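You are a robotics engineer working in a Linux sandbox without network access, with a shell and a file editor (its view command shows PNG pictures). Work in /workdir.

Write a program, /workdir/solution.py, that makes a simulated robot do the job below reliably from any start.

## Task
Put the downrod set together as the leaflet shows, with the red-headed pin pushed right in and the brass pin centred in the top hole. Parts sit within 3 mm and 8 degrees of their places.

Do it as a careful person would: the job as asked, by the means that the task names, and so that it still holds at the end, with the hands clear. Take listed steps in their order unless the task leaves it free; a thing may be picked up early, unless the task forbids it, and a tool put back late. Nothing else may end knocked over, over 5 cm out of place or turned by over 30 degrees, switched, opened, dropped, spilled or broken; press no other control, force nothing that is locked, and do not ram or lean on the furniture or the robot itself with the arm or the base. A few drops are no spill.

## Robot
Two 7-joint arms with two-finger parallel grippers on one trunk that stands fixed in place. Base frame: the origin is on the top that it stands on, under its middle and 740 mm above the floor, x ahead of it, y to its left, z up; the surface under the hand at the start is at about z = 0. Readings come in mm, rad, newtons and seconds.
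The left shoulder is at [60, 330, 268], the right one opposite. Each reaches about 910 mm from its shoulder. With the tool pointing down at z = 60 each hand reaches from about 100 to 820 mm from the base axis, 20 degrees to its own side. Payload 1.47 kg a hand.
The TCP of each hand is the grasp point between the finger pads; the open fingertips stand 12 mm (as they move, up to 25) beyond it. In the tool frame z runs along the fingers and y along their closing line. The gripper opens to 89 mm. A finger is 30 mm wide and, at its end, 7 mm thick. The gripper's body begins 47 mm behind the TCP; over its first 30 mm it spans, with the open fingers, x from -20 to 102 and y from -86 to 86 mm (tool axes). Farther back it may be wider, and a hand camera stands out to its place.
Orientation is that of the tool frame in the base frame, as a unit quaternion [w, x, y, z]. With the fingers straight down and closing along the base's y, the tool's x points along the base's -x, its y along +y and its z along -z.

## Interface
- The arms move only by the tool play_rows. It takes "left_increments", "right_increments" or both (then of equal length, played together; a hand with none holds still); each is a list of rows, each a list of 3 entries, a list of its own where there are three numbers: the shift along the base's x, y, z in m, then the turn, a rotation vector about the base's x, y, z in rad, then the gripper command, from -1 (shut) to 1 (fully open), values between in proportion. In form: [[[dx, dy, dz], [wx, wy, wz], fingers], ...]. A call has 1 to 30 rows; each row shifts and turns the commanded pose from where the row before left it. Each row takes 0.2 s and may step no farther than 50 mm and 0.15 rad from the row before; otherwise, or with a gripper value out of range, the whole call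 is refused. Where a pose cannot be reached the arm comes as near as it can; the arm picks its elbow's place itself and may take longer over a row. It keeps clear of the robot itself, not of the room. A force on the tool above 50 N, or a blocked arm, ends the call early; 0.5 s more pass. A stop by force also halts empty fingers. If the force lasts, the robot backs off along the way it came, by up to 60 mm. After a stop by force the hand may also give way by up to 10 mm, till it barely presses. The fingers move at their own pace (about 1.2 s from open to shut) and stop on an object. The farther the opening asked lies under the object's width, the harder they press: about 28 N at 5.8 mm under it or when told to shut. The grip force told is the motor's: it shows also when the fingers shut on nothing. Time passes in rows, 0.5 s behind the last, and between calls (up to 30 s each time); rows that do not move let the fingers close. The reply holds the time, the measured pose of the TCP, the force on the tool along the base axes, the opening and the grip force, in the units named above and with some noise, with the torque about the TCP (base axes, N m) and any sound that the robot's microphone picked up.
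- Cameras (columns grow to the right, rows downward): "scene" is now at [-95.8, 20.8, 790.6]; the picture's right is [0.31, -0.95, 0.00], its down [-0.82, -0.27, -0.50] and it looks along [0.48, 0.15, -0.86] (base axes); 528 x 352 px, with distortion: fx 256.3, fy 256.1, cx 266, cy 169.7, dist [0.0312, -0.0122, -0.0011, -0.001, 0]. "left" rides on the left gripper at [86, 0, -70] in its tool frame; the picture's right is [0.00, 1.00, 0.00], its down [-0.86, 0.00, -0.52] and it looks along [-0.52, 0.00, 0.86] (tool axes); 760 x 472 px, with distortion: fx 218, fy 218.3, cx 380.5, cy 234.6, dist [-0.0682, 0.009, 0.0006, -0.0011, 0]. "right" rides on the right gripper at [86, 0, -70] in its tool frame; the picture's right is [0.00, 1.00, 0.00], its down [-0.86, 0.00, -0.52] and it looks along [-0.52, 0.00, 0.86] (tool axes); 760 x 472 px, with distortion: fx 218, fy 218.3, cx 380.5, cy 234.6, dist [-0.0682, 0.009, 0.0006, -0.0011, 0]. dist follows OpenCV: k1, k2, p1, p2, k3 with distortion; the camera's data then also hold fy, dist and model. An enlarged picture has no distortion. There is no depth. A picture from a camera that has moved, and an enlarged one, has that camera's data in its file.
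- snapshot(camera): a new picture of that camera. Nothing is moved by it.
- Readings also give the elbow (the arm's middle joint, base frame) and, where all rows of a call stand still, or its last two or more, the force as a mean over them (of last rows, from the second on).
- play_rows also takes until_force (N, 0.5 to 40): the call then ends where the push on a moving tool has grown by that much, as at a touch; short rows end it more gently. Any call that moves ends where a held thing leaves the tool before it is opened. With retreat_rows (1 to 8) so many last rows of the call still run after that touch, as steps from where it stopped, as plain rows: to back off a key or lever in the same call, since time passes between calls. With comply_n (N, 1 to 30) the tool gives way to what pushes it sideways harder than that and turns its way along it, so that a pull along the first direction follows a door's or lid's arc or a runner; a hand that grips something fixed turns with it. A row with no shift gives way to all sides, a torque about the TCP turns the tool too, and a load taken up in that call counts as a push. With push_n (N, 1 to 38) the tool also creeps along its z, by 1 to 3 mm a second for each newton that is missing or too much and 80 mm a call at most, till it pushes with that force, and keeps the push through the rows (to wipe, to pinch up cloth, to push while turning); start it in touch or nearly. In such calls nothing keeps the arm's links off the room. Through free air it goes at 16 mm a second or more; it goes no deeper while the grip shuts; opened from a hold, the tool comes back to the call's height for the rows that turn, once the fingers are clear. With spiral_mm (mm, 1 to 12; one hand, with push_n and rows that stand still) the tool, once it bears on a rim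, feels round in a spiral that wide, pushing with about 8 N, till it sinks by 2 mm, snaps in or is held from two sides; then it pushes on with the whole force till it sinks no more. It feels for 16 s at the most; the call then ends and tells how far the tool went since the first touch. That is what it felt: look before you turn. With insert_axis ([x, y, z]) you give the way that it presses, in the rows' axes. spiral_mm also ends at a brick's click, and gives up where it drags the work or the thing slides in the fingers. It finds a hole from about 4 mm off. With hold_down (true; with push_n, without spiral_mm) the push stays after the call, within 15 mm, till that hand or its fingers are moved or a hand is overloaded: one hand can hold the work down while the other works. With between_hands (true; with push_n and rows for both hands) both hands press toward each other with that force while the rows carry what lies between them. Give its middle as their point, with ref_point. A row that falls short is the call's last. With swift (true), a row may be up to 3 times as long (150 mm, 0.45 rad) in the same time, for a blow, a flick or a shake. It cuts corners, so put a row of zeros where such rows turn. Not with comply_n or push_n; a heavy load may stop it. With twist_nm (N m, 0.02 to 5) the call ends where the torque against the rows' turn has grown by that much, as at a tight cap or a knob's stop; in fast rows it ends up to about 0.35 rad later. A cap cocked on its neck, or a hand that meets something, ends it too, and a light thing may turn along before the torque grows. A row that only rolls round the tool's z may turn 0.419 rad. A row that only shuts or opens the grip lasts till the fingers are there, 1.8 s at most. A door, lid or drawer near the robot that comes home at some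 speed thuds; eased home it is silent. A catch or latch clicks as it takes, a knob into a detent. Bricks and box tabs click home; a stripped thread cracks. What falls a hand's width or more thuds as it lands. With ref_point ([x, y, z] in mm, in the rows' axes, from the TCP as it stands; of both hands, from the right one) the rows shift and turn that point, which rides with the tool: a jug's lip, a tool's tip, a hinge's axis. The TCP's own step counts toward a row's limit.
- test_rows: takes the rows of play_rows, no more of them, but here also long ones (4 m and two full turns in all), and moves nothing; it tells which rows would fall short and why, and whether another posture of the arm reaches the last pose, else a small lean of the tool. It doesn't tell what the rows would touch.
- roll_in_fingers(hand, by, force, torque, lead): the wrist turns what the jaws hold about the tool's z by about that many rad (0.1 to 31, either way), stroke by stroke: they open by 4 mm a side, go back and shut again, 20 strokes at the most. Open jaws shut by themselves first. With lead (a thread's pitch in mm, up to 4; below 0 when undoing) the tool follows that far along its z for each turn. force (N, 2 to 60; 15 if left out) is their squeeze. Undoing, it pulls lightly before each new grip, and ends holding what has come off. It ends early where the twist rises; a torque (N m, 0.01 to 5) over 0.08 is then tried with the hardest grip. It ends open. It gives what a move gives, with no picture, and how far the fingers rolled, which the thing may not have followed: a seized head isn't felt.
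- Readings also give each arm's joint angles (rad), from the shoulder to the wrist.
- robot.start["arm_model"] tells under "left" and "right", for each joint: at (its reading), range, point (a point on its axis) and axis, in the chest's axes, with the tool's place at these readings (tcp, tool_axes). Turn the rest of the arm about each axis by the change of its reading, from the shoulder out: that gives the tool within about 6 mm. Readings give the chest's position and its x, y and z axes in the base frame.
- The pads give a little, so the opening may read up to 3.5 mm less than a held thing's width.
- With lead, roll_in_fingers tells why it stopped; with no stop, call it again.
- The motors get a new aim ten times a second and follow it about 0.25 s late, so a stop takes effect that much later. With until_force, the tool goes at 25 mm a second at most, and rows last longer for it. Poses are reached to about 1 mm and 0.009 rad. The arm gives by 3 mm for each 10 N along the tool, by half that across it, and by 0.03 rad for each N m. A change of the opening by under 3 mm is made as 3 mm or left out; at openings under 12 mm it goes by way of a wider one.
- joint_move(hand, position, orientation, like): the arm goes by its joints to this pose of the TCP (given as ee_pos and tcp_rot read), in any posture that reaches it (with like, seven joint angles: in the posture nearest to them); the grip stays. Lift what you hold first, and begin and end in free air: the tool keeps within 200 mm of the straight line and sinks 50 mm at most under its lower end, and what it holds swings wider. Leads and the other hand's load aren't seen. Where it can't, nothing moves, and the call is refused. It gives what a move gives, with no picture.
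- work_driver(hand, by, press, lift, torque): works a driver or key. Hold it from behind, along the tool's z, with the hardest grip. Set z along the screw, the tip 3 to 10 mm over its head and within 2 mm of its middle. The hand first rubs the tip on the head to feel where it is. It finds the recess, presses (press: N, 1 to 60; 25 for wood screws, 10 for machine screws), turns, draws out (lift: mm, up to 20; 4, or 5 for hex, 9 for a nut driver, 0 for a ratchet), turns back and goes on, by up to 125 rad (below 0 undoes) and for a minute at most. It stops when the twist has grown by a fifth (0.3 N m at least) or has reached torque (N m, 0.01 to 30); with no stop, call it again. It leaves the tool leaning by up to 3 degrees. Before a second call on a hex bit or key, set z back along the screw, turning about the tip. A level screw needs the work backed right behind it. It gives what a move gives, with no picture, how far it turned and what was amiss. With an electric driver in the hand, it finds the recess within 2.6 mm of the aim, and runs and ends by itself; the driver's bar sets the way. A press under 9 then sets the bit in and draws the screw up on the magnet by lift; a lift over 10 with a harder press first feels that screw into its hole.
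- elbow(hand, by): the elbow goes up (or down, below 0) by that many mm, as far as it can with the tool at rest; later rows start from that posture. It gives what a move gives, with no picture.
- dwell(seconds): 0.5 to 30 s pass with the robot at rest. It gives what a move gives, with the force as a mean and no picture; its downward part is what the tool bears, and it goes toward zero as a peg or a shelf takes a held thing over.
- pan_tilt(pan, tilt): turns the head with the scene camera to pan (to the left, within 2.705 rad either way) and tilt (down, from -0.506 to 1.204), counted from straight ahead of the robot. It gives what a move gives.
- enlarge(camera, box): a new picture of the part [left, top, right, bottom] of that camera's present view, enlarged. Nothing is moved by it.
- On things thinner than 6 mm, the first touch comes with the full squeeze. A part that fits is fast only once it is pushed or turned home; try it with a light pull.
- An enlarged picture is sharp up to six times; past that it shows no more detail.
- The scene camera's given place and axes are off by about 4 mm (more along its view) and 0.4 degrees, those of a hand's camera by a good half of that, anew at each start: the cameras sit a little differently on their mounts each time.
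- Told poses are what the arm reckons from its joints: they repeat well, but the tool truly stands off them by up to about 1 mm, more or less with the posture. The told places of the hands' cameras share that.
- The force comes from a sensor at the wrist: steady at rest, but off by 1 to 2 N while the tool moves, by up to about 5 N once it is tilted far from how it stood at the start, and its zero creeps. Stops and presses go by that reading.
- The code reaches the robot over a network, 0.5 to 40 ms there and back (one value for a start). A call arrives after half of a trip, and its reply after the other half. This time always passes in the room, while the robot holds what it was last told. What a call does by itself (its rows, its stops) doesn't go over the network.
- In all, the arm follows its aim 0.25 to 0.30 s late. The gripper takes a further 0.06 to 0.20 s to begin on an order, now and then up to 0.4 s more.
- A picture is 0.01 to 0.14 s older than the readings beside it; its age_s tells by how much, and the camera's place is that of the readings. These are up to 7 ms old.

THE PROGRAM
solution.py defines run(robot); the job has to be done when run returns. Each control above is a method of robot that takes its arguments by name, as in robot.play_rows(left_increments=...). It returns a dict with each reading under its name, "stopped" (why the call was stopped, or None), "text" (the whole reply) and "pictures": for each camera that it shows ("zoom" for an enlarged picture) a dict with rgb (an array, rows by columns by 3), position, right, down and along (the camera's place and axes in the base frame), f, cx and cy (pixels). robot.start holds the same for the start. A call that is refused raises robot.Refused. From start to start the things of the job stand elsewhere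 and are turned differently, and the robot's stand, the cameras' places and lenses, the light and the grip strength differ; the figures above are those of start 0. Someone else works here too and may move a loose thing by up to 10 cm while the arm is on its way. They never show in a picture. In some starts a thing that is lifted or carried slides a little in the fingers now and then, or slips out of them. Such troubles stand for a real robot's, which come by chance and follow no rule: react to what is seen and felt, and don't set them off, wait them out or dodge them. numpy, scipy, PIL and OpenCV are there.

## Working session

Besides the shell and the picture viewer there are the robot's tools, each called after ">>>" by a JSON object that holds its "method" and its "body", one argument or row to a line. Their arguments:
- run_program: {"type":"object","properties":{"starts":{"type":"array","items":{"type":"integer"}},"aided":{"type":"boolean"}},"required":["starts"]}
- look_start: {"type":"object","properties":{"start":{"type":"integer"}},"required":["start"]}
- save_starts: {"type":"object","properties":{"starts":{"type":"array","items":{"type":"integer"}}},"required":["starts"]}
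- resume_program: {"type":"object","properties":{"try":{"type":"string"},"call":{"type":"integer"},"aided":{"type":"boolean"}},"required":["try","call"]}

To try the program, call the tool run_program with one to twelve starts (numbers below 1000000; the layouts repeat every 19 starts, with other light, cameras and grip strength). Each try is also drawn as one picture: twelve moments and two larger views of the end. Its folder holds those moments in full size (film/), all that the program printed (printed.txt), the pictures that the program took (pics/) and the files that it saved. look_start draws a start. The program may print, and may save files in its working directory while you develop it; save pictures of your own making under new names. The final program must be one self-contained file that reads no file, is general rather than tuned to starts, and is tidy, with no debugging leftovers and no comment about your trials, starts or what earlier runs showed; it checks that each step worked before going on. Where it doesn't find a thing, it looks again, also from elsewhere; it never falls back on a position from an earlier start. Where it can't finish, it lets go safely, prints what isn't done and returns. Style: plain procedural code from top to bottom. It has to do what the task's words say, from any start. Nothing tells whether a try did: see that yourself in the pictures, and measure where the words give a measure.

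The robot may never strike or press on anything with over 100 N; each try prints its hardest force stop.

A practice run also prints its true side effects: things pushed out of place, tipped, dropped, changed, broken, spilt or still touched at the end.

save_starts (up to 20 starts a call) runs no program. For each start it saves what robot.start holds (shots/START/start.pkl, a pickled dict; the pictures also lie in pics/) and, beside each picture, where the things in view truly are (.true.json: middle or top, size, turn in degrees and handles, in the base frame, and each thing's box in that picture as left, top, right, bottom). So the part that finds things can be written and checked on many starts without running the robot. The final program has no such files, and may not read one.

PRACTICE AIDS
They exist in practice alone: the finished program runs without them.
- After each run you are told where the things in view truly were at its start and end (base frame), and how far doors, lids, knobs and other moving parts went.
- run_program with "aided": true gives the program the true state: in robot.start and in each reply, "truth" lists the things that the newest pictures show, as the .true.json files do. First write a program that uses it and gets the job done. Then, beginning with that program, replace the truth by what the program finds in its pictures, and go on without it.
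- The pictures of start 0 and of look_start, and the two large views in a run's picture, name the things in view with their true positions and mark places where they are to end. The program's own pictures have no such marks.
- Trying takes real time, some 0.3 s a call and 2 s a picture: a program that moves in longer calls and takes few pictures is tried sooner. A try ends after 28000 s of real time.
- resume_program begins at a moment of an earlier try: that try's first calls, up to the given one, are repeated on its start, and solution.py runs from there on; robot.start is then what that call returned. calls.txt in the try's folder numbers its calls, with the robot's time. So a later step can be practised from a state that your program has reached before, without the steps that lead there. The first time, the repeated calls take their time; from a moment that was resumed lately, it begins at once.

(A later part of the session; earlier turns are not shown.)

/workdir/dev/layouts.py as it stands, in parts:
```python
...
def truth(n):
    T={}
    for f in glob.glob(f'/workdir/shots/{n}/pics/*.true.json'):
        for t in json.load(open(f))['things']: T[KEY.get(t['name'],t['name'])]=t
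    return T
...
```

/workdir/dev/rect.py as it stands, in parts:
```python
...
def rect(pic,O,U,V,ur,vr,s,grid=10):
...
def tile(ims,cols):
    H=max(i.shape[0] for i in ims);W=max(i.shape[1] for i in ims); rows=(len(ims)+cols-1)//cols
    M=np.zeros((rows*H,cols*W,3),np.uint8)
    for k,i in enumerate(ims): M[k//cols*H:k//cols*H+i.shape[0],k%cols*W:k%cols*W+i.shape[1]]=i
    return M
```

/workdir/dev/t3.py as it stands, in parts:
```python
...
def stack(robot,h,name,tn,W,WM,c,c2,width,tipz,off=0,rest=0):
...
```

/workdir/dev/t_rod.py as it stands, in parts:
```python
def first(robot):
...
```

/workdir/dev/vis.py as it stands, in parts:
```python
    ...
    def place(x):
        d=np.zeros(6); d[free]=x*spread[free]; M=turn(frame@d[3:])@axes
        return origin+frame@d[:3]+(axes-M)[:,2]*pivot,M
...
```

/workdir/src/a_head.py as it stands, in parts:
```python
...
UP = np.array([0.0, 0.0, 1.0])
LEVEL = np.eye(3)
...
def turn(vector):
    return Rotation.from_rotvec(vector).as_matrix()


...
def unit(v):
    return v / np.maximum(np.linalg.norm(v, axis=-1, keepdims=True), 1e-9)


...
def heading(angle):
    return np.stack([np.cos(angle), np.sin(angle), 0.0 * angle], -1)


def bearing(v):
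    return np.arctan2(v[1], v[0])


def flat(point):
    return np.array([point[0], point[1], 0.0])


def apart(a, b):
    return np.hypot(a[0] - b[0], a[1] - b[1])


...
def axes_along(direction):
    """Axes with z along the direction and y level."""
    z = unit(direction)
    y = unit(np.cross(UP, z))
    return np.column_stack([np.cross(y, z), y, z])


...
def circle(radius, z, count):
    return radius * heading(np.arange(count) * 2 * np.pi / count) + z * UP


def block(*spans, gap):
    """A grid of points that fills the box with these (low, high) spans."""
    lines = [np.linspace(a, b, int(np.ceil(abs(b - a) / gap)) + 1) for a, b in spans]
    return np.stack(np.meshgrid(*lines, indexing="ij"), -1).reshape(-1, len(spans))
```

View /workdir/pics/m1.png

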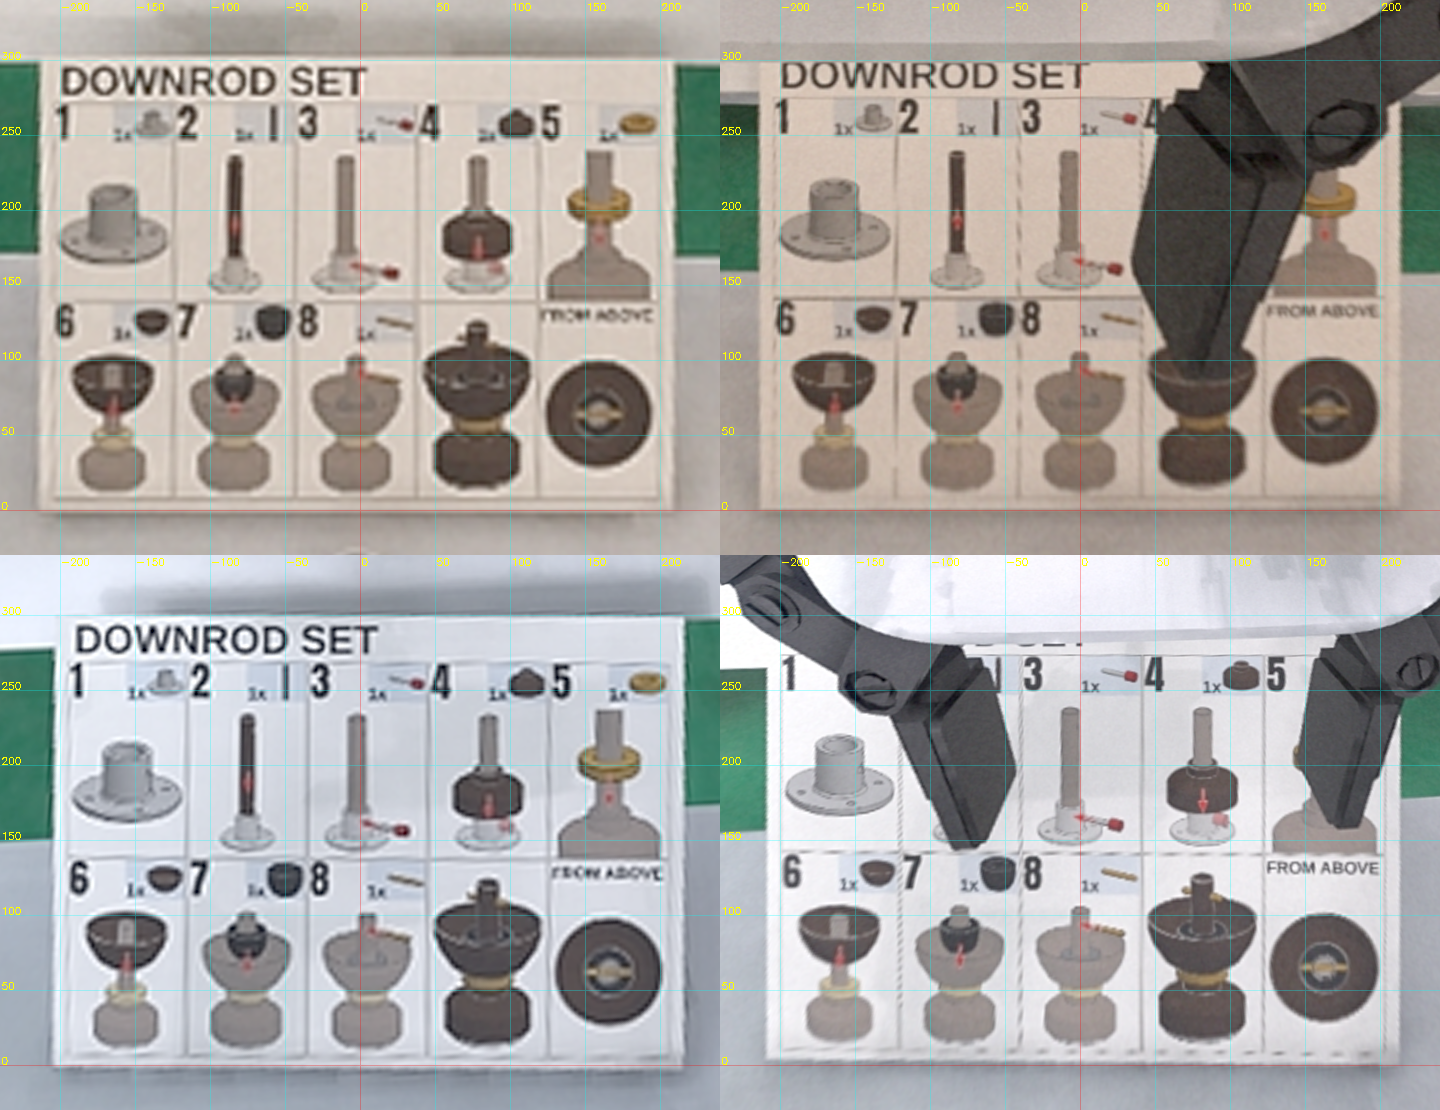

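```bash
cd /workdir; python3 - <<'E'
import pickle,cv2,numpy as np,sys
sys.path.insert(0,'dev')
from rect import *
from layouts import truth
acc=[]
for n in (0,1,5,7,8,9,14,16):
    t=truth(n)['leaflet']; a=np.radians(t['yaw']); u=np.array([np.cos(a),np.sin(a),0]); nn=np.array([-u[1],u[0],0]); c=np.r_[t['centre'][:2],0.]
    L=pickle.load(open(f'runs/014_start{n}/log.pkl','rb')); V=np.cos(np.radians(62))*nn+[0,0,np.sin(np.radians(62))]
    im=rect(L[1]['pic'],c-96*nn,u,V,(-210,210),(0,300),1,0).mean(2); acc.append(im/np.percentile(im,85))
m=cv2.resize(np.median(acc,0),(28,15),interpolation=cv2.INTER_AREA)
for r in m: print('    "'+''.join('.' if v>0.9 else '+' if v>0.72 else '#' for v in r)+'",')
E
```

```text
    ".+++++++++.+++..............",
    ".....++....++....+..+++...+.",
    "....+++....+....++..+#+..++.",
    "........#....+.....+....#+..",
    "..+#....#....#.....#...+##..",
    ".+##++..#....#....###...#+..",
    ".+++++..#....#+...###..+##+.",
    "........++..++++..+++.+####.",
    "++..##+..+##+.+++..+..+++++.",
    "...+.....+++..+..+###+......",
    ".+###..+##..+##+.#####+####.",
    "..##+.+###+.####.+###+#####+",
    "..+#...+##...##+.+###++####.",
    "..##+..###..+##+.####+.+##..",
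    "..+++..+++..+++++.+++....+++",
```

```bash
cd /workdir; cat > src/b_parts.py <<'E'

# ---------------------------------------------------------------- the things of the job

def solid(profile, holes=()):
    """A solid of revolution from its (radius, z) profile; holes are the rims of its drillings."""
    profile = np.array(profile, float)
    radius, height = profile.max(0)
    section = np.zeros((int(height * 5) + 8, int(radius * 5) + 8), np.uint8)
    cv2.fillPoly(section, [np.round((profile * 5 + [0, 3]) * 16).astype(np.int32)], 1, shift=4)
    section = cv2.erode(section, np.ones((5, 5), np.uint8)) > 0
    return dict(profile=profile, radius=radius, height=height, section=section, holes=list(holes))


def cross_hole(wall, z, radius):
    _, y, dz = circle(radius, 0, 20)[:, [2, 0, 1]].T
    return [np.column_stack([side * np.sqrt(wall ** 2 - y ** 2), y, z + dz]) for side in (1, -1)]


SOCKET_FLOOR, SOCKET_RADIUS, SOCKET_HOLE, SOCKET_TOP = 4.8, 16.0, 21.7, 36.0
ROD_RADIUS, ROD_HOLE, ROD_LENGTH = 10.5, 127.4, 145.0
RED_SHAFT = 36.0

SHAPES = dict(
    coupling=solid([(10.8, 0), (36, 0), (36, 4.5), (18, 4.5), (16, 6.5), (16, 36), (11.8, 36), (10.8, 34.2)],
                   cross_hole(SOCKET_RADIUS, SOCKET_HOLE, 3.25)
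                   + [circle(2.7, 4.5, 14) + 27 * heading(np.radians(a)) for a in (45, 135, 225, 315)]),
    rod=solid([(8.6, 0), (9.7, 0), (10.5, 0.8), (10.5, 144.2), (9.7, 145), (8.6, 145)],
              cross_hole(ROD_RADIUS, 17, 3.2) + cross_hole(ROD_RADIUS, ROD_HOLE, 3.2)),
    red=solid([(0, 0), (1.2, 0), (3, 2.8), (3, 36), (6.6, 36), (6.6, 49), (5.7, 50), (0, 50)]),
    cover=solid([(38, 0), (40, 0), (40, 22), (37, 26), (28, 32), (16.7, 35), (16.7, 45.2), (15.9, 46),
                 (10.9, 46), (10.9, 32), (38, 22)]),
    ring=solid([(11.9, 0), (23.4, 0), (24, 0.6), (24, 10.4), (23.4, 11), (11.9, 11), (10.95, 9.9), (10.95, 1)]),
    cup=solid([(11.2, 0), (22, 0), (28, 4), (32, 8), (40, 18), (46.4, 29), (49.3, 39), (50, 46), (48.4, 46),
               (47.5, 39), (44.5, 29), (38.5, 18.5), (31, 9), (27, 5), (22, 2.5), (11.2, 1.6)]),
    ball=solid([(12, 0), (15.5, 0), (19, 5), (21.2, 11), (22.5, 17), (23, 23), (23, 29), (22, 30), (12, 30),
                (11, 29), (11, 1)]),
    brass=solid([(0, 0), (1.2, 0), (3, 2.8), (3, 39.2), (1.2, 42), (0, 42)]),
)
PINS = ("red", "brass")

# What tells a standing part from above: level circles (radius, z) that are rims, and those of its colour.
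SIGNS = dict(
    coupling=dict(rims=[(36, 4), (16, 36), (11, 36)], colour="pale", faces=[(22, 4), (32, 4)]),
    rod=dict(rims=[(10.5, 145)], colour="dark", faces=[(7, 50), (7, 80), (7, 110), (7, 140)]),
    cover=dict(rims=[(40, 2), (40, 22), (16.7, 46), (11, 46)], colour="dark", faces=[(24, 33), (34, 24)]),
    ring=dict(rims=[(24, 11), (11, 11)], colour="gold", faces=[(17.5, 11)]),
    cup=dict(rims=[(50, 46), (11.2, 1)], colour="dark", faces=[(44, 46), (30, 30)]),
    ball=dict(rims=[(23, 30), (11, 30)], colour="dark", faces=[(17, 30)]),
)

# The leaflet is a sloping board; this is how dark its print is, coarsely.
LEAFLET_WIDTH, LEAFLET_FACE, LEAFLET_DEPTH, LEAFLET_SLOPE = 420.0, 300.0, 193.0, np.radians(62)
LEAFLET_PRINT = (
    ".+++++++++.+++..............",
    ".....++....++....+..+++...+.",
    "....+++....+....++..+#+..++.",
    "........#....+.....+....#+..",
    "..+#....#....#.....#...+##..",
    ".+##++..#....#....###...#+..",
    ".+++++..#....#+...###..+##+.",
    "........++..++++..+++.+####.",
    "++..##+..+##+.+++..+..+++++.",
    "...+.....+++..+..+###+......",
    ".+###..+##..+##+.#####+####.",
    "..##+.+###+.####.+###+#####+",
    "..+#...+##...##+.+###++####.",
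    "..##+..###..+##+.####+.+##..",
    "..+++..+++..+++++.+++....+++",
)

E
cat > src/c_vision.py <<'E'

# ---------------------------------------------------------------- outlines in pictures

def project(view, points):
    q = (points - view["eye"]) @ view["axes"]
    depth = np.maximum(q[..., 2], 1.0)
    x, y = q[..., 0] / depth, q[..., 1] / depth
    r2 = np.minimum(x * x + y * y, 4.0)
    scale = view["f"] * (1 + view["dist"][0] * r2 + view["dist"][1] * r2 * r2)
    return np.stack([x * scale + view["cx"], y * scale + view["cy"]], -1)


def on_plane(view, pixels, z):
    """Where the rays through these pixels of an enlarged picture meet the level z."""
    ray = np.insert((pixels - [view["cx"], view["cy"]]) / view["f"], 2, 1.0, -1) @ view["axes"].T
    return view["eye"] + ray * (z - view["eye"][2]) / np.minimum(ray[..., 2:], -1e-3)


def in_picture(view, pixels, border=4):
    size = np.array(view["rgb"].shape[1::-1])
    return ((pixels >= border) & (pixels < size - border)).all(-1)


def sample(image, pixels):
    where = np.ascontiguousarray(pixels.reshape(-1, pixels.shape[-2], 2), np.float32)
    return cv2.remap(image, where, None, cv2.INTER_LINEAR).reshape(pixels.shape[:-1] + image.shape[2:])


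def gradients(rgb, blur):
    image = cv2.GaussianBlur(np.sqrt(rgb.astype(np.float32) + 12), (0, 0), blur)
    gx, gy = cv2.Sobel(image, -1, 1, 0) * blur / 8, cv2.Sobel(image, -1, 0, 1) * blur / 8
    return np.dstack([(gx * gx).mean(2), (gx * gy).mean(2), (gy * gy).mean(2)])


def edge_across(gradient, nx, ny):
    across = gradient[..., 0] * nx * nx + 2 * gradient[..., 1] * nx * ny + gradient[..., 2] * ny * ny
    return np.sqrt(np.maximum(3 * across - 2 * (gradient[..., 0] + gradient[..., 2]), 0))


def edges(view, blur, pixels, normals):
    """How strong an edge with the given normal is at each pixel."""
    if blur not in view:
        view[blur] = gradients(view["rgb"], blur)
    return edge_across(sample(view[blur], pixels), normals[..., 0], normals[..., 1])


def soft(strength):
    return strength / (strength + 0.15)


def behind(shape, points, eye, depth):
    """Which points (in the solid's own frame) the solid hides from the eye."""
    ray = points[:, None] + unit(eye - points)[:, None] * np.arange(0.6, depth, 0.6)[:, None]
    rows, columns = shape["section"].shape
    r = np.minimum(np.round(np.hypot(ray[..., 0], ray[..., 1]) * 5).astype(int), columns - 1)
    z = np.clip(np.round(ray[..., 2] * 5 + 3).astype(int), 0, rows - 1)
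    return shape["section"][z, r].any(1)


def screened(view, points):
    """Which points are hidden by the fingers or by the parts listed as the view's screens."""
    hidden = np.zeros(len(points), bool)
    for name, (origin, axes) in view["screens"]:
        hidden |= behind(SHAPES[name], (points - origin) @ axes, (view["eye"] - origin) @ axes, 130)
    tcp, axes = view["tool"]
    ray = (points - tcp) @ axes + ((view["eye"] - points) @ axes) * np.linspace(0, 0.95, 120)[:, None, None]
    back = fingertip(view["gap"]) + 1 - ray[..., 2]
    out = np.abs(ray[..., 1]) - view["gap"] / 2
    return hidden | ((np.abs(ray[..., 0]) < 17) & (back > 0) & (out > -0.6) & (out < 9 + 0.4 * back)).any(0)


def hole_rims(shape, eye):
    """Points and tangents of the drillings that face the eye."""
    points = np.vstack(shape["holes"])
    tangents = np.vstack([unit(np.roll(rim, -1, 0) - np.roll(rim, 1, 0)) for rim in shape["holes"]])
    facing = (unit(points[:, :2]) * unit(eye[:2] - points[:, :2])).sum(1) > 0.4
    facing |= np.hypot(points[:, 0], points[:, 1]) > 20
    return points[facing], tangents[facing]


def outline(shape, eye):
    """Points and tangents of the rims and silhouettes seen from the eye, in the solid's own frame."""
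    corners = shape["profile"]
    sides = np.roll(corners, -1, 0) - corners
    normals = unit(sides[:, ::-1] * [1, -1])
    distance, azimuth = np.hypot(eye[0], eye[1]), bearing(eye)
    found = [hole_rims(shape, eye)] if shape["holes"] else []
    for (r, z), side, before, normal in zip(corners, sides, np.roll(normals, 1, 0), normals):
        if r > 0:
            t = np.linspace(0, 2 * np.pi, int(np.clip(4.2 * r, 24, 90)), endpoint=False)
            a, b = [n[0] * (distance * np.cos(t) - r) + n[1] * (eye[2] - z) > 0 for n in (before, normal)]
            t = azimuth + t[a | b if before @ normal < 0.8 else a != b]
            found.append((r * heading(t) + z * UP, heading(t + np.pi / 2)))
        graze = normal[0] * r - normal[1] * (eye[2] - z)
        if normal[0] > 0 and abs(graze) < normal[0] * distance:
            count = int(np.ceil(np.linalg.norm(side) / 1.5))
            line = [r, z] + side * (np.arange(count)[:, None] + 0.5) / count
            for t in azimuth + np.array([1, -1]) * np.arccos(graze / (normal[0] * distance)):
                plane = np.array([heading(t), UP])
                found.append((line @ plane, np.tile(unit(side) @ plane, (count, 1))))
    points, tangents = [np.vstack(part) for part in zip(*found)]
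    seen = ~behind(shape, points, eye, np.hypot(2 * shape["radius"], shape["height"]))
    return points[seen], tangents[seen]


def traced(view, pose, points, tangents):
    """The outline points that show in the picture, with their pixels and normals there."""
    placed = pose[0] + points @ pose[1].T
    pixels = project(view, placed)
    normals = unit(project(view, placed + 0.2 * tangents @ pose[1].T) - pixels)[:, ::-1] * [1, -1]
    shown = in_picture(view, pixels) & ~screened(view, placed)
    return points[shown], pixels[shown], normals[shown]


def match(name, view, pose, reach):
    """Slides the outline by up to reach mm to its best place and pairs its points with edges."""
    points, pixels, normals = traced(view, pose, *outline(SHAPES[name], (view["eye"] - pose[0]) @ pose[1]))
    if len(points) < 12:
        return dict(points=points, normals=normals, target=pixels, weight=np.zeros(len(points)), score=0.0)
    span = max(2.0, reach * view["f"] / np.linalg.norm(view["eye"] - pose[0] - pose[1] @ points.mean(0)))
    for blur in (4.0, 2.0, 1.0):
        if blur == 1 or span >= 5 * blur:
            shifts = block((-span, span), (-span, span), gap=blur if blur > 1 else 0.7)
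            scores = soft(edges(view, blur, pixels + shifts[:, None], normals)).mean(1)
            pixels, span = pixels + shifts[scores.argmax()], min(span, 2.5 * blur)
    steps = np.arange(-3, 3.01, 0.5)
    strength = edges(view, 1.0, pixels + steps[:, None, None] * normals, normals)
    peak = (strength[1:-1] >= strength[:-2]) & (strength[1:-1] > strength[2:])
    best = (peak * soft(strength[1:-1]) * np.exp(-steps[1:-1, None] ** 2 / 8)).argmax(0)
    low, top, high = [strength[best + k, np.arange(len(best))] for k in range(3)]
    offset = steps[best + 1] + 0.25 * np.clip((high - low) / np.maximum(2 * top - low - high, 1e-6), -1, 1)
    return dict(points=points, normals=normals, target=pixels + offset[:, None] * normals,
                weight=soft(top) * peak[best, np.arange(len(best))], score=scores.max())


def misfit(pairs, view, pose):
    error = project(view, pose[0] + pairs["points"] @ pose[1].T) - pairs["target"]
    return (error * pairs["normals"]).sum(1) * pairs["weight"]


def fit(name, views, pose, spread, reach, frame=LEVEL, pivot=0.0):
    """The pose that best explains the pictures, and its score from 0 to 1.

    spread tells how far the pose may be off along and about the axes of frame; it turns about
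    the point of its own z given by pivot."""
    spread = np.array(spread, float)
    x = np.zeros(np.count_nonzero(spread))

    def placed(x):
        change = np.zeros(6)
        change[spread > 0] = x * spread[spread > 0]
        axes = turn(frame @ change[3:]) @ pose[1]
        return pose[0] + frame @ change[:3] + (pose[1] - axes)[:, 2] * pivot, axes

    def errors(x):
        trial = placed(x)
        return np.hstack([0.5 * misfit(pairs, view, trial) for pairs, view in zip(found, views)] + [x])

    for slide in (reach, reach / 2, min(reach / 4, 0.5), 0):
        found = [match(name, view, placed(x), slide) for view in views]
        x = least_squares(errors, x, loss="soft_l1", f_scale=0.5, max_nfev=10).x
    return placed(x), np.mean([pairs["score"] for pairs in found])


def spun(name, view, pose):
    """The pose turned about its z so that its drillings lie on those seen, and how plain they are."""
    def evidence(axes):
        eye = (view["eye"] - pose[0]) @ axes
        points, tangents = hole_rims(SHAPES[name], eye)
        seen = ~behind(SHAPES[name], points, eye, 60)
        _, pixels, normals = traced(view, (pose[0], axes), points[seen], tangents[seen])
        return (soft(edges(view, 1.0, pixels, normals)) - 0.3).sum() if len(pixels) else 0.0

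    options = [pose[1] @ turn(UP * angle) for angle in np.radians(np.arange(0, 180, 1.5))]
    scores = [evidence(axes) for axes in options]
    return (pose[0], options[np.argmax(scores)]), max(scores)


# ---------------------------------------------------------------- finding things on the table

MAP_CORNER, MAP_CELL = np.array([-20.0, -720.0]), 1.5


def leaflet_face(u, v):
    """Points of the leaflet's face, u to the left and v up from the middle of its lower edge."""
    return np.stack([v * np.cos(LEAFLET_SLOPE), u, v * np.sin(LEAFLET_SLOPE)], -1)


def find_leaflet(view):
    """The pose of the middle of the leaflet's lower edge (x into the board), and the likeness."""
    dark = np.array([[".+#".index(c) for c in row] for row in LEAFLET_PRINT], float)
    row, column = (np.indices(dark.shape).reshape(2, -1) + 0.5) / np.array(dark.shape)[:, None]
    face = leaflet_face(LEAFLET_WIDTH * (0.5 - column), LEAFLET_FACE * (1 - row))
    wanted = unit(dark.mean() - dark.ravel())
    grey = view["rgb"].mean(2).astype(np.float32)
    middle, span = np.array([500.0, 0.0, 0.0]), np.array([300.0, 560.0, 1.2])
    for step, blur in ((16.0, 3.0), (4.0, 1.5)):
        image = cv2.GaussianBlur(grey, (0, 0), blur)
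        places = middle[:2] + block((-span[0], span[0]), (-span[1], span[1]), gap=step)
        results = []
        for yaw in middle[2] + np.arange(-span[2], span[2] + 1e-6, step / 160):
            seen = sample(image, project(view, np.insert(places, 2, 0, 1)[:, None] + face @ turn(UP * yaw).T))
            seen -= seen.mean(1, keepdims=True)
            likeness = seen @ wanted / np.hypot(np.linalg.norm(seen, axis=1), 100)
            results.append((likeness.max(), *places[likeness.argmax()], yaw))
        score, *middle = max(results)
        span = np.array([24.0, 24.0, 0.15])
    return (flat(middle), turn(UP * middle[2])), score


def blot(mask, view, points, margin):
    """Clears from a picture's mask what the hull of these points covers."""
    hull = cv2.convexHull(np.clip(project(view, points), -2e4, 2e4).astype(np.int32))
    cv2.fillConvexPoly(mask, hull, 0)
    cv2.polylines(mask, [hull], True, 0, 2 * margin)


def hull_of(name, pose):
    return pose[0] + np.vstack([circle(r, z, 12) for r, z in SHAPES[name]["profile"]]) @ pose[1].T


def open_table(view):
    """A mask of the picture without the leaflet, the robot's feet and what is far away."""
    height, width = view["rgb"].shape[:2]
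    ground = on_plane(view, np.dstack(np.meshgrid(np.arange(width), np.arange(height))), 0)
    mask = ((np.abs(ground[..., 0] - 350) < 370) & (np.abs(ground[..., 1]) < 720)).astype(np.uint8)
    origin, axes = world["leaflet"]
    mask[((ground - origin) @ axes)[..., 0] > LEAFLET_DEPTH] = 0
    corners = leaflet_face(*block((-LEAFLET_WIDTH / 2, LEAFLET_WIDTH / 2), (0, LEAFLET_FACE), gap=60).T)
    blot(mask, view, origin + np.vstack([corners, corners * [1, 1, 0]]) @ axes.T, 6)
    for foot in (*SHOULDER.values(), np.zeros(3)):
        blot(mask, view, foot + circle(56, 0, 16), 1)
    return mask


def colours(view, mask):
    """Masks of the colours of the parts, judged against the bare table."""
    rgb = cv2.GaussianBlur(view["rgb"].astype(np.float32), (0, 0), 0.8) + 4
    pale = (mask > 0) & (rgb.min(2) > 0.65 * rgb.max(2)) & (rgb.mean(2) > 0.6 * np.percentile(rgb, 70))
    table = np.median(rgb[pale], 0) if pale.sum() > 500 else np.median(rgb, (0, 1))
    r, g, b = np.moveaxis(rgb / table, 2, 0)
    light = (r + g + b) / 3
    found = dict(red=(r > 1.6 * g) & (r > 1.6 * b) & (r > 0.5),
                 gold=(g > 1.35 * b) & (r > 1.55 * b) & (r < 1.55 * g) & (r > 0.4),
                 blue=(b > 1.5 * r) & (b > 1.2 * g))
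    plain = ~(found["red"] | found["gold"] | found["blue"])
    found.update(dark=plain & (light < 0.7) & (g < 1.3 * r), pale=plain & (light > 0.6))
    return {name: (where & (mask > 0)).astype(np.uint8) for name, where in found.items()}


def circle_mean(layers, view, radius, z):
    """For each place on the map, the mean of the layers round a level circle over that place.

    The layers show the picture as cast on the table; each point takes the one for its direction."""
    grow = view["eye"][2] / (view["eye"][2] - z)
    offsets = np.round(circle(radius * grow / MAP_CELL, 0, 32)).astype(int)
    total = sum(np.roll(layers[k // 2 % len(layers)], -offset[:2], (0, 1)) for k, offset in enumerate(offsets))
    under = (view["eye"][1::-1] - MAP_CORNER[::-1]) / MAP_CELL
    back = np.column_stack([grow * np.eye(2), (1 - grow) * under])
    return cv2.warpAffine(total / 32, back, total.shape[::-1], flags=cv2.INTER_LINEAR | cv2.WARP_INVERSE_MAP)


def find_standing(view, mask, tints, names):
    """Candidates (score, name, pose) for the parts that stand on the table."""
    cells = MAP_CORNER + MAP_CELL * np.moveaxis(np.indices((500, 960)), 0, -1)
    pixels = project(view, np.insert(cells, 2, 0, -1))
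    gradient = gradients(sample(view["rgb"], pixels), 1.0)
    valid = cv2.erode(sample(mask, pixels), np.ones((5, 5), np.uint8))
    rims = [valid * soft(edge_across(gradient, np.sin(a), np.cos(a))).astype(np.float32)
            for a in (np.arange(8) + 0.25) * np.pi / 8]
    candidates = []
    for name in names:
        sign = SIGNS[name]
        tint = [sample(tints[sign["colour"]], pixels).astype(np.float32)]
        likeness = (np.mean([circle_mean(rims, view, *rim) for rim in sign["rims"]], 0)
                    * np.mean([circle_mean(tint, view, *face) for face in sign["faces"]], 0) ** 2)
        for _ in range(3):
            cell = np.unravel_index(likeness.argmax(), likeness.shape)
            if likeness[cell] < 0.1:
                break
            pose, score = fit(name, [view], (flat(cells[cell]), LEVEL), [3, 3, 0, 0, 0, 0], 2)
            candidates.append((np.sqrt(score * likeness[cell]), name, pose))
            cv2.circle(likeness, (int(cell[1]), int(cell[0])), 20, 0, -1)
    return candidates


def blobs(view, mask, z):
    """The mask's patches as points on the level z, the largest first."""
    count, labels, stats, _ = cv2.connectedComponentsWithStats(cv2.dilate(mask, np.ones((3, 3), np.uint8)))
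    order = [k for k in 1 + np.argsort(-stats[1:, cv2.CC_STAT_AREA]) if stats[k, cv2.CC_STAT_AREA] > 20]
    return [on_plane(view, np.argwhere((labels == k) & (mask > 0))[:, ::-1], z) for k in order[:6]]


def lying(name, point, yaw):
    """The pose of a pin that lies with the middle of its coloured part at this point."""
    direction = unit(heading(yaw) + UP * (0.11 if name == "red" else 0))
    return point - direction * (43 if name == "red" else 21), axes_along(direction)


def find_pin(view, tint, name):
    """Candidates (score, name, pose) for a pin, from the patches of its colour."""
    candidates = []
    for patch in blobs(view, tint, 6.6 if name == "red" else 3.0):
        middle, size, angle = cv2.minAreaRect(patch[:, :2].astype(np.float32))
        if not (8 < max(size) < 32 if name == "red" else 15 < max(size) < 58 and min(size) < 18):
            continue
        point = np.array([*middle, patch[0, 2]])
        yaws = np.arange(0, 360, 10) if name == "red" else angle + 90 * (size[1] > size[0]) + np.arange(-8, 9, 4)
        poses = [lying(name, point, yaw) for yaw in np.radians(yaws)]
        pose = max(poses, key=lambda pose: match(name, view, pose, 3)["score"])
        pose, score = fit(name, [view], pose, [3, 3, 0, 0, 0, 0.1], 3, pivot=SHAPES[name]["height"] / 2)
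        candidates.append((score, name, pose))
    return candidates


def middle_of(name, pose):
    return pose[0] + pose[1][:, 2] * SHAPES[name]["height"] / 2

E
cat > dev/t_detect.py <<'E'
import pickle,glob,sys,time
sys.path.insert(0,'/workdir/dev')
from layouts import truth
from rect import tile
SHOULDER={'left':np.array([60.,330.,0]),'right':np.array([60.,-330.,0])}; world={}
def fingertip(w): return float(np.interp(w,[0,20,45,67,89],[25.3,25.3,23.3,19.3,12]))
def mk(pic):
    return dict(rgb=pic['rgb'],f=pic['f'],cx=pic['cx'],cy=pic['cy'],dist=pic.get('dist',np.zeros(5)),eye=np.array(pic['position'],float),axes=np.stack([pic[k] for k in('right','down','along')],1),screens=[],tool=(np.array([0,0,-500.]),np.eye(3)),gap=89)
for d in sorted(glob.glob('/workdir/runs/01[34]_start*/log.pkl')):
    n=int(d.split('start')[1].split('/')[0]); L=pickle.load(open(d,'rb')); T=truth(n)
    if n==8: T['brass']=dict(centre=[100,150,3],yaw=90)
    t=time.time(); lp,s=find_leaflet(mk(L[1]['pic'])); world['leaflet']=lp; c=lp[0]+96*lp[1][:,0]
    print(n,'leaflet',np.round(c[:2]-T['leaflet']['centre'][:2]),round(np.degrees(bearing(lp[1][:,0]))-90-T['leaflet']['yaw'],1),round(s,2),round(time.time()-t,1))
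    for e in L[2:]:
        t=time.time(); v=mk(e['pic']); m=open_table(v); tints=colours(v,m)
        C=find_standing(v,m,tints,list(SIGNS)); out=[]
        for s,name,p in C:
            if apart(p[0],T[name]['centre'])<10:
                for k in('red','gold'): blot(tints[k],v,hull_of(name,p),2)
        C+=find_pin(v,tints['red'],'red')+find_pin(v,tints['gold'],'brass')
        for s,name,p in C:
            e=apart(middle_of(name,p),T[name]['centre']); near=min(T,key=lambda k:apart(p[0],T[k]['centre']))
            if e<10: out.append(f'{name}:{s:.2f}'+(f'/{e:.0f}' if e>4 else ''))
            elif s>0.3: out.append(f'[{name}@{near}:{s:.2f}]')
        print('   ',' '.join(out),round(time.time()-t,1))
E
cat src/a_head.py src/b_parts.py src/c_vision.py dev/t_detect.py > /tmp/t.py; python3 /tmp/t.py
```

```text
4 leaflet [-5. -3.] -1.3 0.89 1.2
    coupling:0.56 [coupling@rod:0.34] rod:0.73 [rod@cover:0.52] cover:0.73 [cover@cup:0.37] [cover@cup:0.34] ring:0.78/5 cup:0.66/5 [cup@cup:0.32] ball:0.78 [ball@cover:0.47] [ball@cup:0.41] red:0.53/8 brass:0.68/6 0.7
    coupling:0.53 [rod@cup:0.30] [rod@cup:0.32] [cover@cup:0.50] [cover@cup:0.33] ring:0.72 cup:0.84 ball:0.82 [ball@cup:0.59] [ball@ball:0.36] brass:0.75 0.7
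    coupling:0.58 [rod@cover:0.45] [rod@ball:0.37] [rod@cup:0.31] cover:0.68 [cover@cup:0.43] [cover@cup:0.31] ring:0.75 cup:0.84 ball:0.76 [ball@cover:0.60] [ball@cup:0.59] red:0.53 brass:0.75 0.8
6 leaflet [6. 4.] 0.4 0.76 1.2
    coupling:0.67 rod:0.72 [rod@brass:0.42] cover:0.69 [cover@cup:0.37] ring:0.85 cup:0.77 [ball@cover:0.59] [ball@cup:0.51] ball:0.58 red:0.54 brass:0.74 0.8
    coupling:0.55 [coupling@rod:0.31] rod:0.72 [rod@cover:0.37] cover:0.65 ring:0.81 [ball@cover:0.56] [ball@cover:0.43] red:0.59 brass:0.70 0.9
0 leaflet [-1. -1.] 0.1 0.9 1.2
    coupling:0.67 [coupling@rod:0.31] rod:0.72 [rod@cover:0.38] cover:0.71 [cover@cup:0.36] ring:0.84 cup:0.57 [cup@cup:0.35] ball:0.78 [ball@cover:0.62] [ball@cup:0.45] red:0.54 brass:0.65 0.7
    [rod@cup:0.35] [rod@cup:0.35] [rod@cup:0.35] [cover@cup:0.48] cup:0.81 ball:0.83 [ball@cup:0.62] [ball@ball:0.49] red:0.68 brass:0.73 0.7
    coupling:0.67 [coupling@coupling:0.31] [rod@cup:0.39] [rod@ring:0.34] cover:0.74 [cover@cup:0.53] ring:0.83 cup:0.86 [cup@cover:0.31] ball:0.81 [ball@cup:0.56] [ball@cover:0.49] red:0.63 brass:0.77 0.7
1 leaflet [2. 1.] -1.9 0.89 1.1
    coupling:0.62 [rod@cover:0.56] rod:0.74 [rod@ball:0.31] cover:0.76 [cover@cup:0.35] [cover@cup:0.32] ring:0.84 cup:0.81 [cup@cup:0.32] [cup@cover:0.37] ball:0.77 [ball@cover:0.51] [ball@cup:0.47] red:0.61 brass:0.77 0.6
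    coupling:0.64 [cover@cup:0.36] [cover@cup:0.33] cup:0.80 [cup@cup:0.34] [ball@cup:0.49] red:0.62/7 0.7
    coupling:0.69 [rod@cover:0.51] cover:0.77 [cover@cup:0.43] [cover@cup:0.32] cup:0.84 ball:0.83 [ball@cover:0.58] [ball@cup:0.50] red:0.55/5 brass:0.75 0.7
11 leaflet [12.  7.] 1.3 0.78 1.1
    coupling:0.63 [rod@cover:0.39] [rod@ball:0.32] cover:0.69 [cover@cup:0.40] ring:0.86 cup:0.84 [cup@cover:0.35] ball:0.78 [ball@cover:0.58] [ball@cup:0.52] red:0.61 brass:0.77 0.7
    coupling:0.51 rod:0.73 [rod@cover:0.45] cover:0.68 ring:0.84 ball:0.75 [ball@cover:0.54] [ball@cover:0.31] red:0.69 brass:0.79 0.7
14 leaflet [-2.  0.] 0.6 0.89 1.1
    coupling:0.69 [coupling@rod:0.31] rod:0.76/5 [rod@cover:0.41] cover:0.71/4 [cover@cup:0.38] ring:0.83 cup:0.66 [cup@cup:0.37] ball:0.79 [ball@cover:0.60] [ball@cup:0.52] red:0.62/6 brass:0.76/5 0.7
    coupling:0.68/4 [coupling@coupling:0.32] [cover@cup:0.34] [cup@cup:0.38] ball:0.82 [ball@ball:0.48] [ball@cup:0.32] red:0.63/8 0.7
    coupling:0.68/6 [rod@ring:0.35] cover:0.72 [cover@cup:0.38] ring:0.83 cup:0.60 [cup@cup:0.36] [cup@cover:0.37] ball:0.82 [ball@cover:0.55] [ball@cup:0.52] red:0.56 brass:0.77/5 0.7
16 leaflet [-1. -4.] -0.3 0.88 1.1
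    coupling:0.50 [coupling@rod:0.34] rod:0.75/6 [rod@cover:0.41] cover:0.64/5 [cover@cup:0.32] [cover@cup:0.32] ring:0.72/4 cup:0.63 [cup@cup:0.30] [cup@cover:0.32] ball:0.73 [ball@cover:0.54] [ball@cup:0.43] red:0.52/4 brass:0.69/5 0.7
    [rod@cup:0.32] [rod@cup:0.35] [rod@cup:0.32] [cover@cup:0.42] ring:0.84/4 cup:0.80 [cup@cup:0.30] ball:0.82 [ball@cup:0.58] [ball@ball:0.45] red:0.55/6 brass:0.69/6 0.8
    coupling:0.65 [coupling@coupling:0.36] [rod@brass:0.39] [rod@cup:0.35] cover:0.61 [cover@cup:0.38] [cover@cover:0.34] ring:0.80 cup:0.87 [cup@cover:0.32] ball:0.80 [ball@cup:0.53] [ball@cover:0.48] red:0.64 brass:0.74/5 0.8
18 leaflet [3. 2.] -0.6 0.9 1.2
    coupling:0.57 [coupling@rod:0.32] rod:0.78 [rod@ball:0.34] cover:0.68 ring:0.86 [cup@cover:0.35] ball:0.79 [ball@cover:0.58] [ball@cover:0.39] red:0.60 brass:0.68 0.7
    coupling:0.66 [coupling@coupling:0.30] [rod@cup:0.32] [rod@ball:0.33] cover:0.70/4 [cover@cup:0.42] cup:0.85 [cup@cover:0.32] ball:0.79 [ball@cup:0.52] [ball@cover:0.51] red:0.55 brass:0.73 0.8
    coupling:0.65 rod:0.73 [rod@ball:0.36] cover:0.66 [cover@cup:0.38] ring:0.85 cup:0.82 [cup@cup:0.31] ball:0.76 [ball@cover:0.60] [ball@cup:0.52] red:0.58 brass:0.74 0.8
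5 leaflet [6. 4.] -0.3 0.9 1.2
    coupling:0.58/5 [coupling@rod:0.31] rod:0.72/4 [rod@ball:0.33] [rod@cover:0.34] cover:0.69 ring:0.77 [cup@cover:0.33] ball:0.78 [ball@cover:0.62] [ball@cover:0.40] red:0.57 brass:0.74/4 0.7
    [rod@cup:0.35] [rod@cup:0.36] cover:0.70/10 [cover@cup:0.52] ring:0.77/7 cup:0.81/6 [cup@cover:0.31] [ball@cup:0.63] [ball@cover:0.51] [ball@cover:0.44] red:0.73/6 brass:0.70/6 0.7
    coupling:0.55/9 [rod@cup:0.34] [rod@cover:0.35] cover:0.69/5 [cover@cup:0.48] ring:0.79 cup:0.82/5 ball:0.80/7 [ball@cover:0.65] [ball@cup:0.63] red:0.60/4 brass:0.73/4 0.7
7 leaflet [ 4. -2.] 1.1 0.9 1.1
    coupling:0.60 [coupling@coupling:0.32] [coupling@rod:0.32] rod:0.73 [rod@cover:0.48] cover:0.76 ring:0.81 ball:0.81/5 [ball@cover:0.55] [ball@ball:0.46] red:0.63/9 brass:0.74 0.7
    coupling:0.51/6 [rod@brass:0.33] [rod@cup:0.36] cover:0.72 [cover@cup:0.41] [ring@ring:0.32] cup:0.85 [cup@cover:0.34] ball:0.82/4 [ball@cup:0.58] [ball@cover:0.53] red:0.65 brass:0.76 0.7
    coupling:0.62 rod:0.75 [rod@cover:0.53] cover:0.76 [cover@cup:0.39] ring:0.81 cup:0.83 ball:0.81/4 [ball@cup:0.54] [ball@cover:0.48] red:0.66 brass:0.78 0.7
8 leaflet [4. 3.] 0.1 0.89 1.2
    coupling:0.67/5 rod:0.76 [rod@ball:0.38] [rod@cover:0.37] cover:0.70/5 [cover@cup:0.47] ring:0.79/6 cup:0.84/6 [cup@cover:0.33] ball:0.73/5 [ball@cup:0.62] [ball@cover:0.60] red:0.64/6 brass:0.75/7 0.8
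    [cover@cup:0.39] ring:0.71/5 cup:0.62 [cup@cup:0.35] [ball@cup:0.46] red:0.56 brass:0.72/6 0.8
    coupling:0.64 [coupling@coupling:0.33] [rod@cup:0.34] [rod@ring:0.33] cover:0.68 [cover@cup:0.53] ring:0.77 cup:0.82 [cup@cover:0.33] ball:0.80 [ball@cup:0.62] [ball@cover:0.47] red:0.56 brass:0.76/4 0.8
9 leaflet [3. 3.] -1.4 0.9 1.2
    coupling:0.44/7 [coupling@rod:0.32] rod:0.77/4 [rod@cover:0.53] cover:0.77/5 [cover@cup:0.36] [cover@cup:0.30] ring:0.80 cup:0.82/5 [cup@cup:0.34] ball:0.78/7 [ball@cup:0.48] [ball@cover:0.42] [red@red:0.70] brass:0.79/5 0.7
    coupling:0.52 [cover@cup:0.37] [cover@cup:0.32] cup:0.75 [cup@cup:0.35] ball:0.81 [ball@cup:0.43] red:0.57/9 [brass@ring:0.48] brass:0.75 0.8
    coupling:0.53 rod:0.75 [rod@ball:0.37] [cover@cup:0.42] ring:0.82 cup:0.84 [cup@cup:0.34] ball:0.74 [ball@cup:0.51] red:0.62/5 brass:0.76 0.8
```

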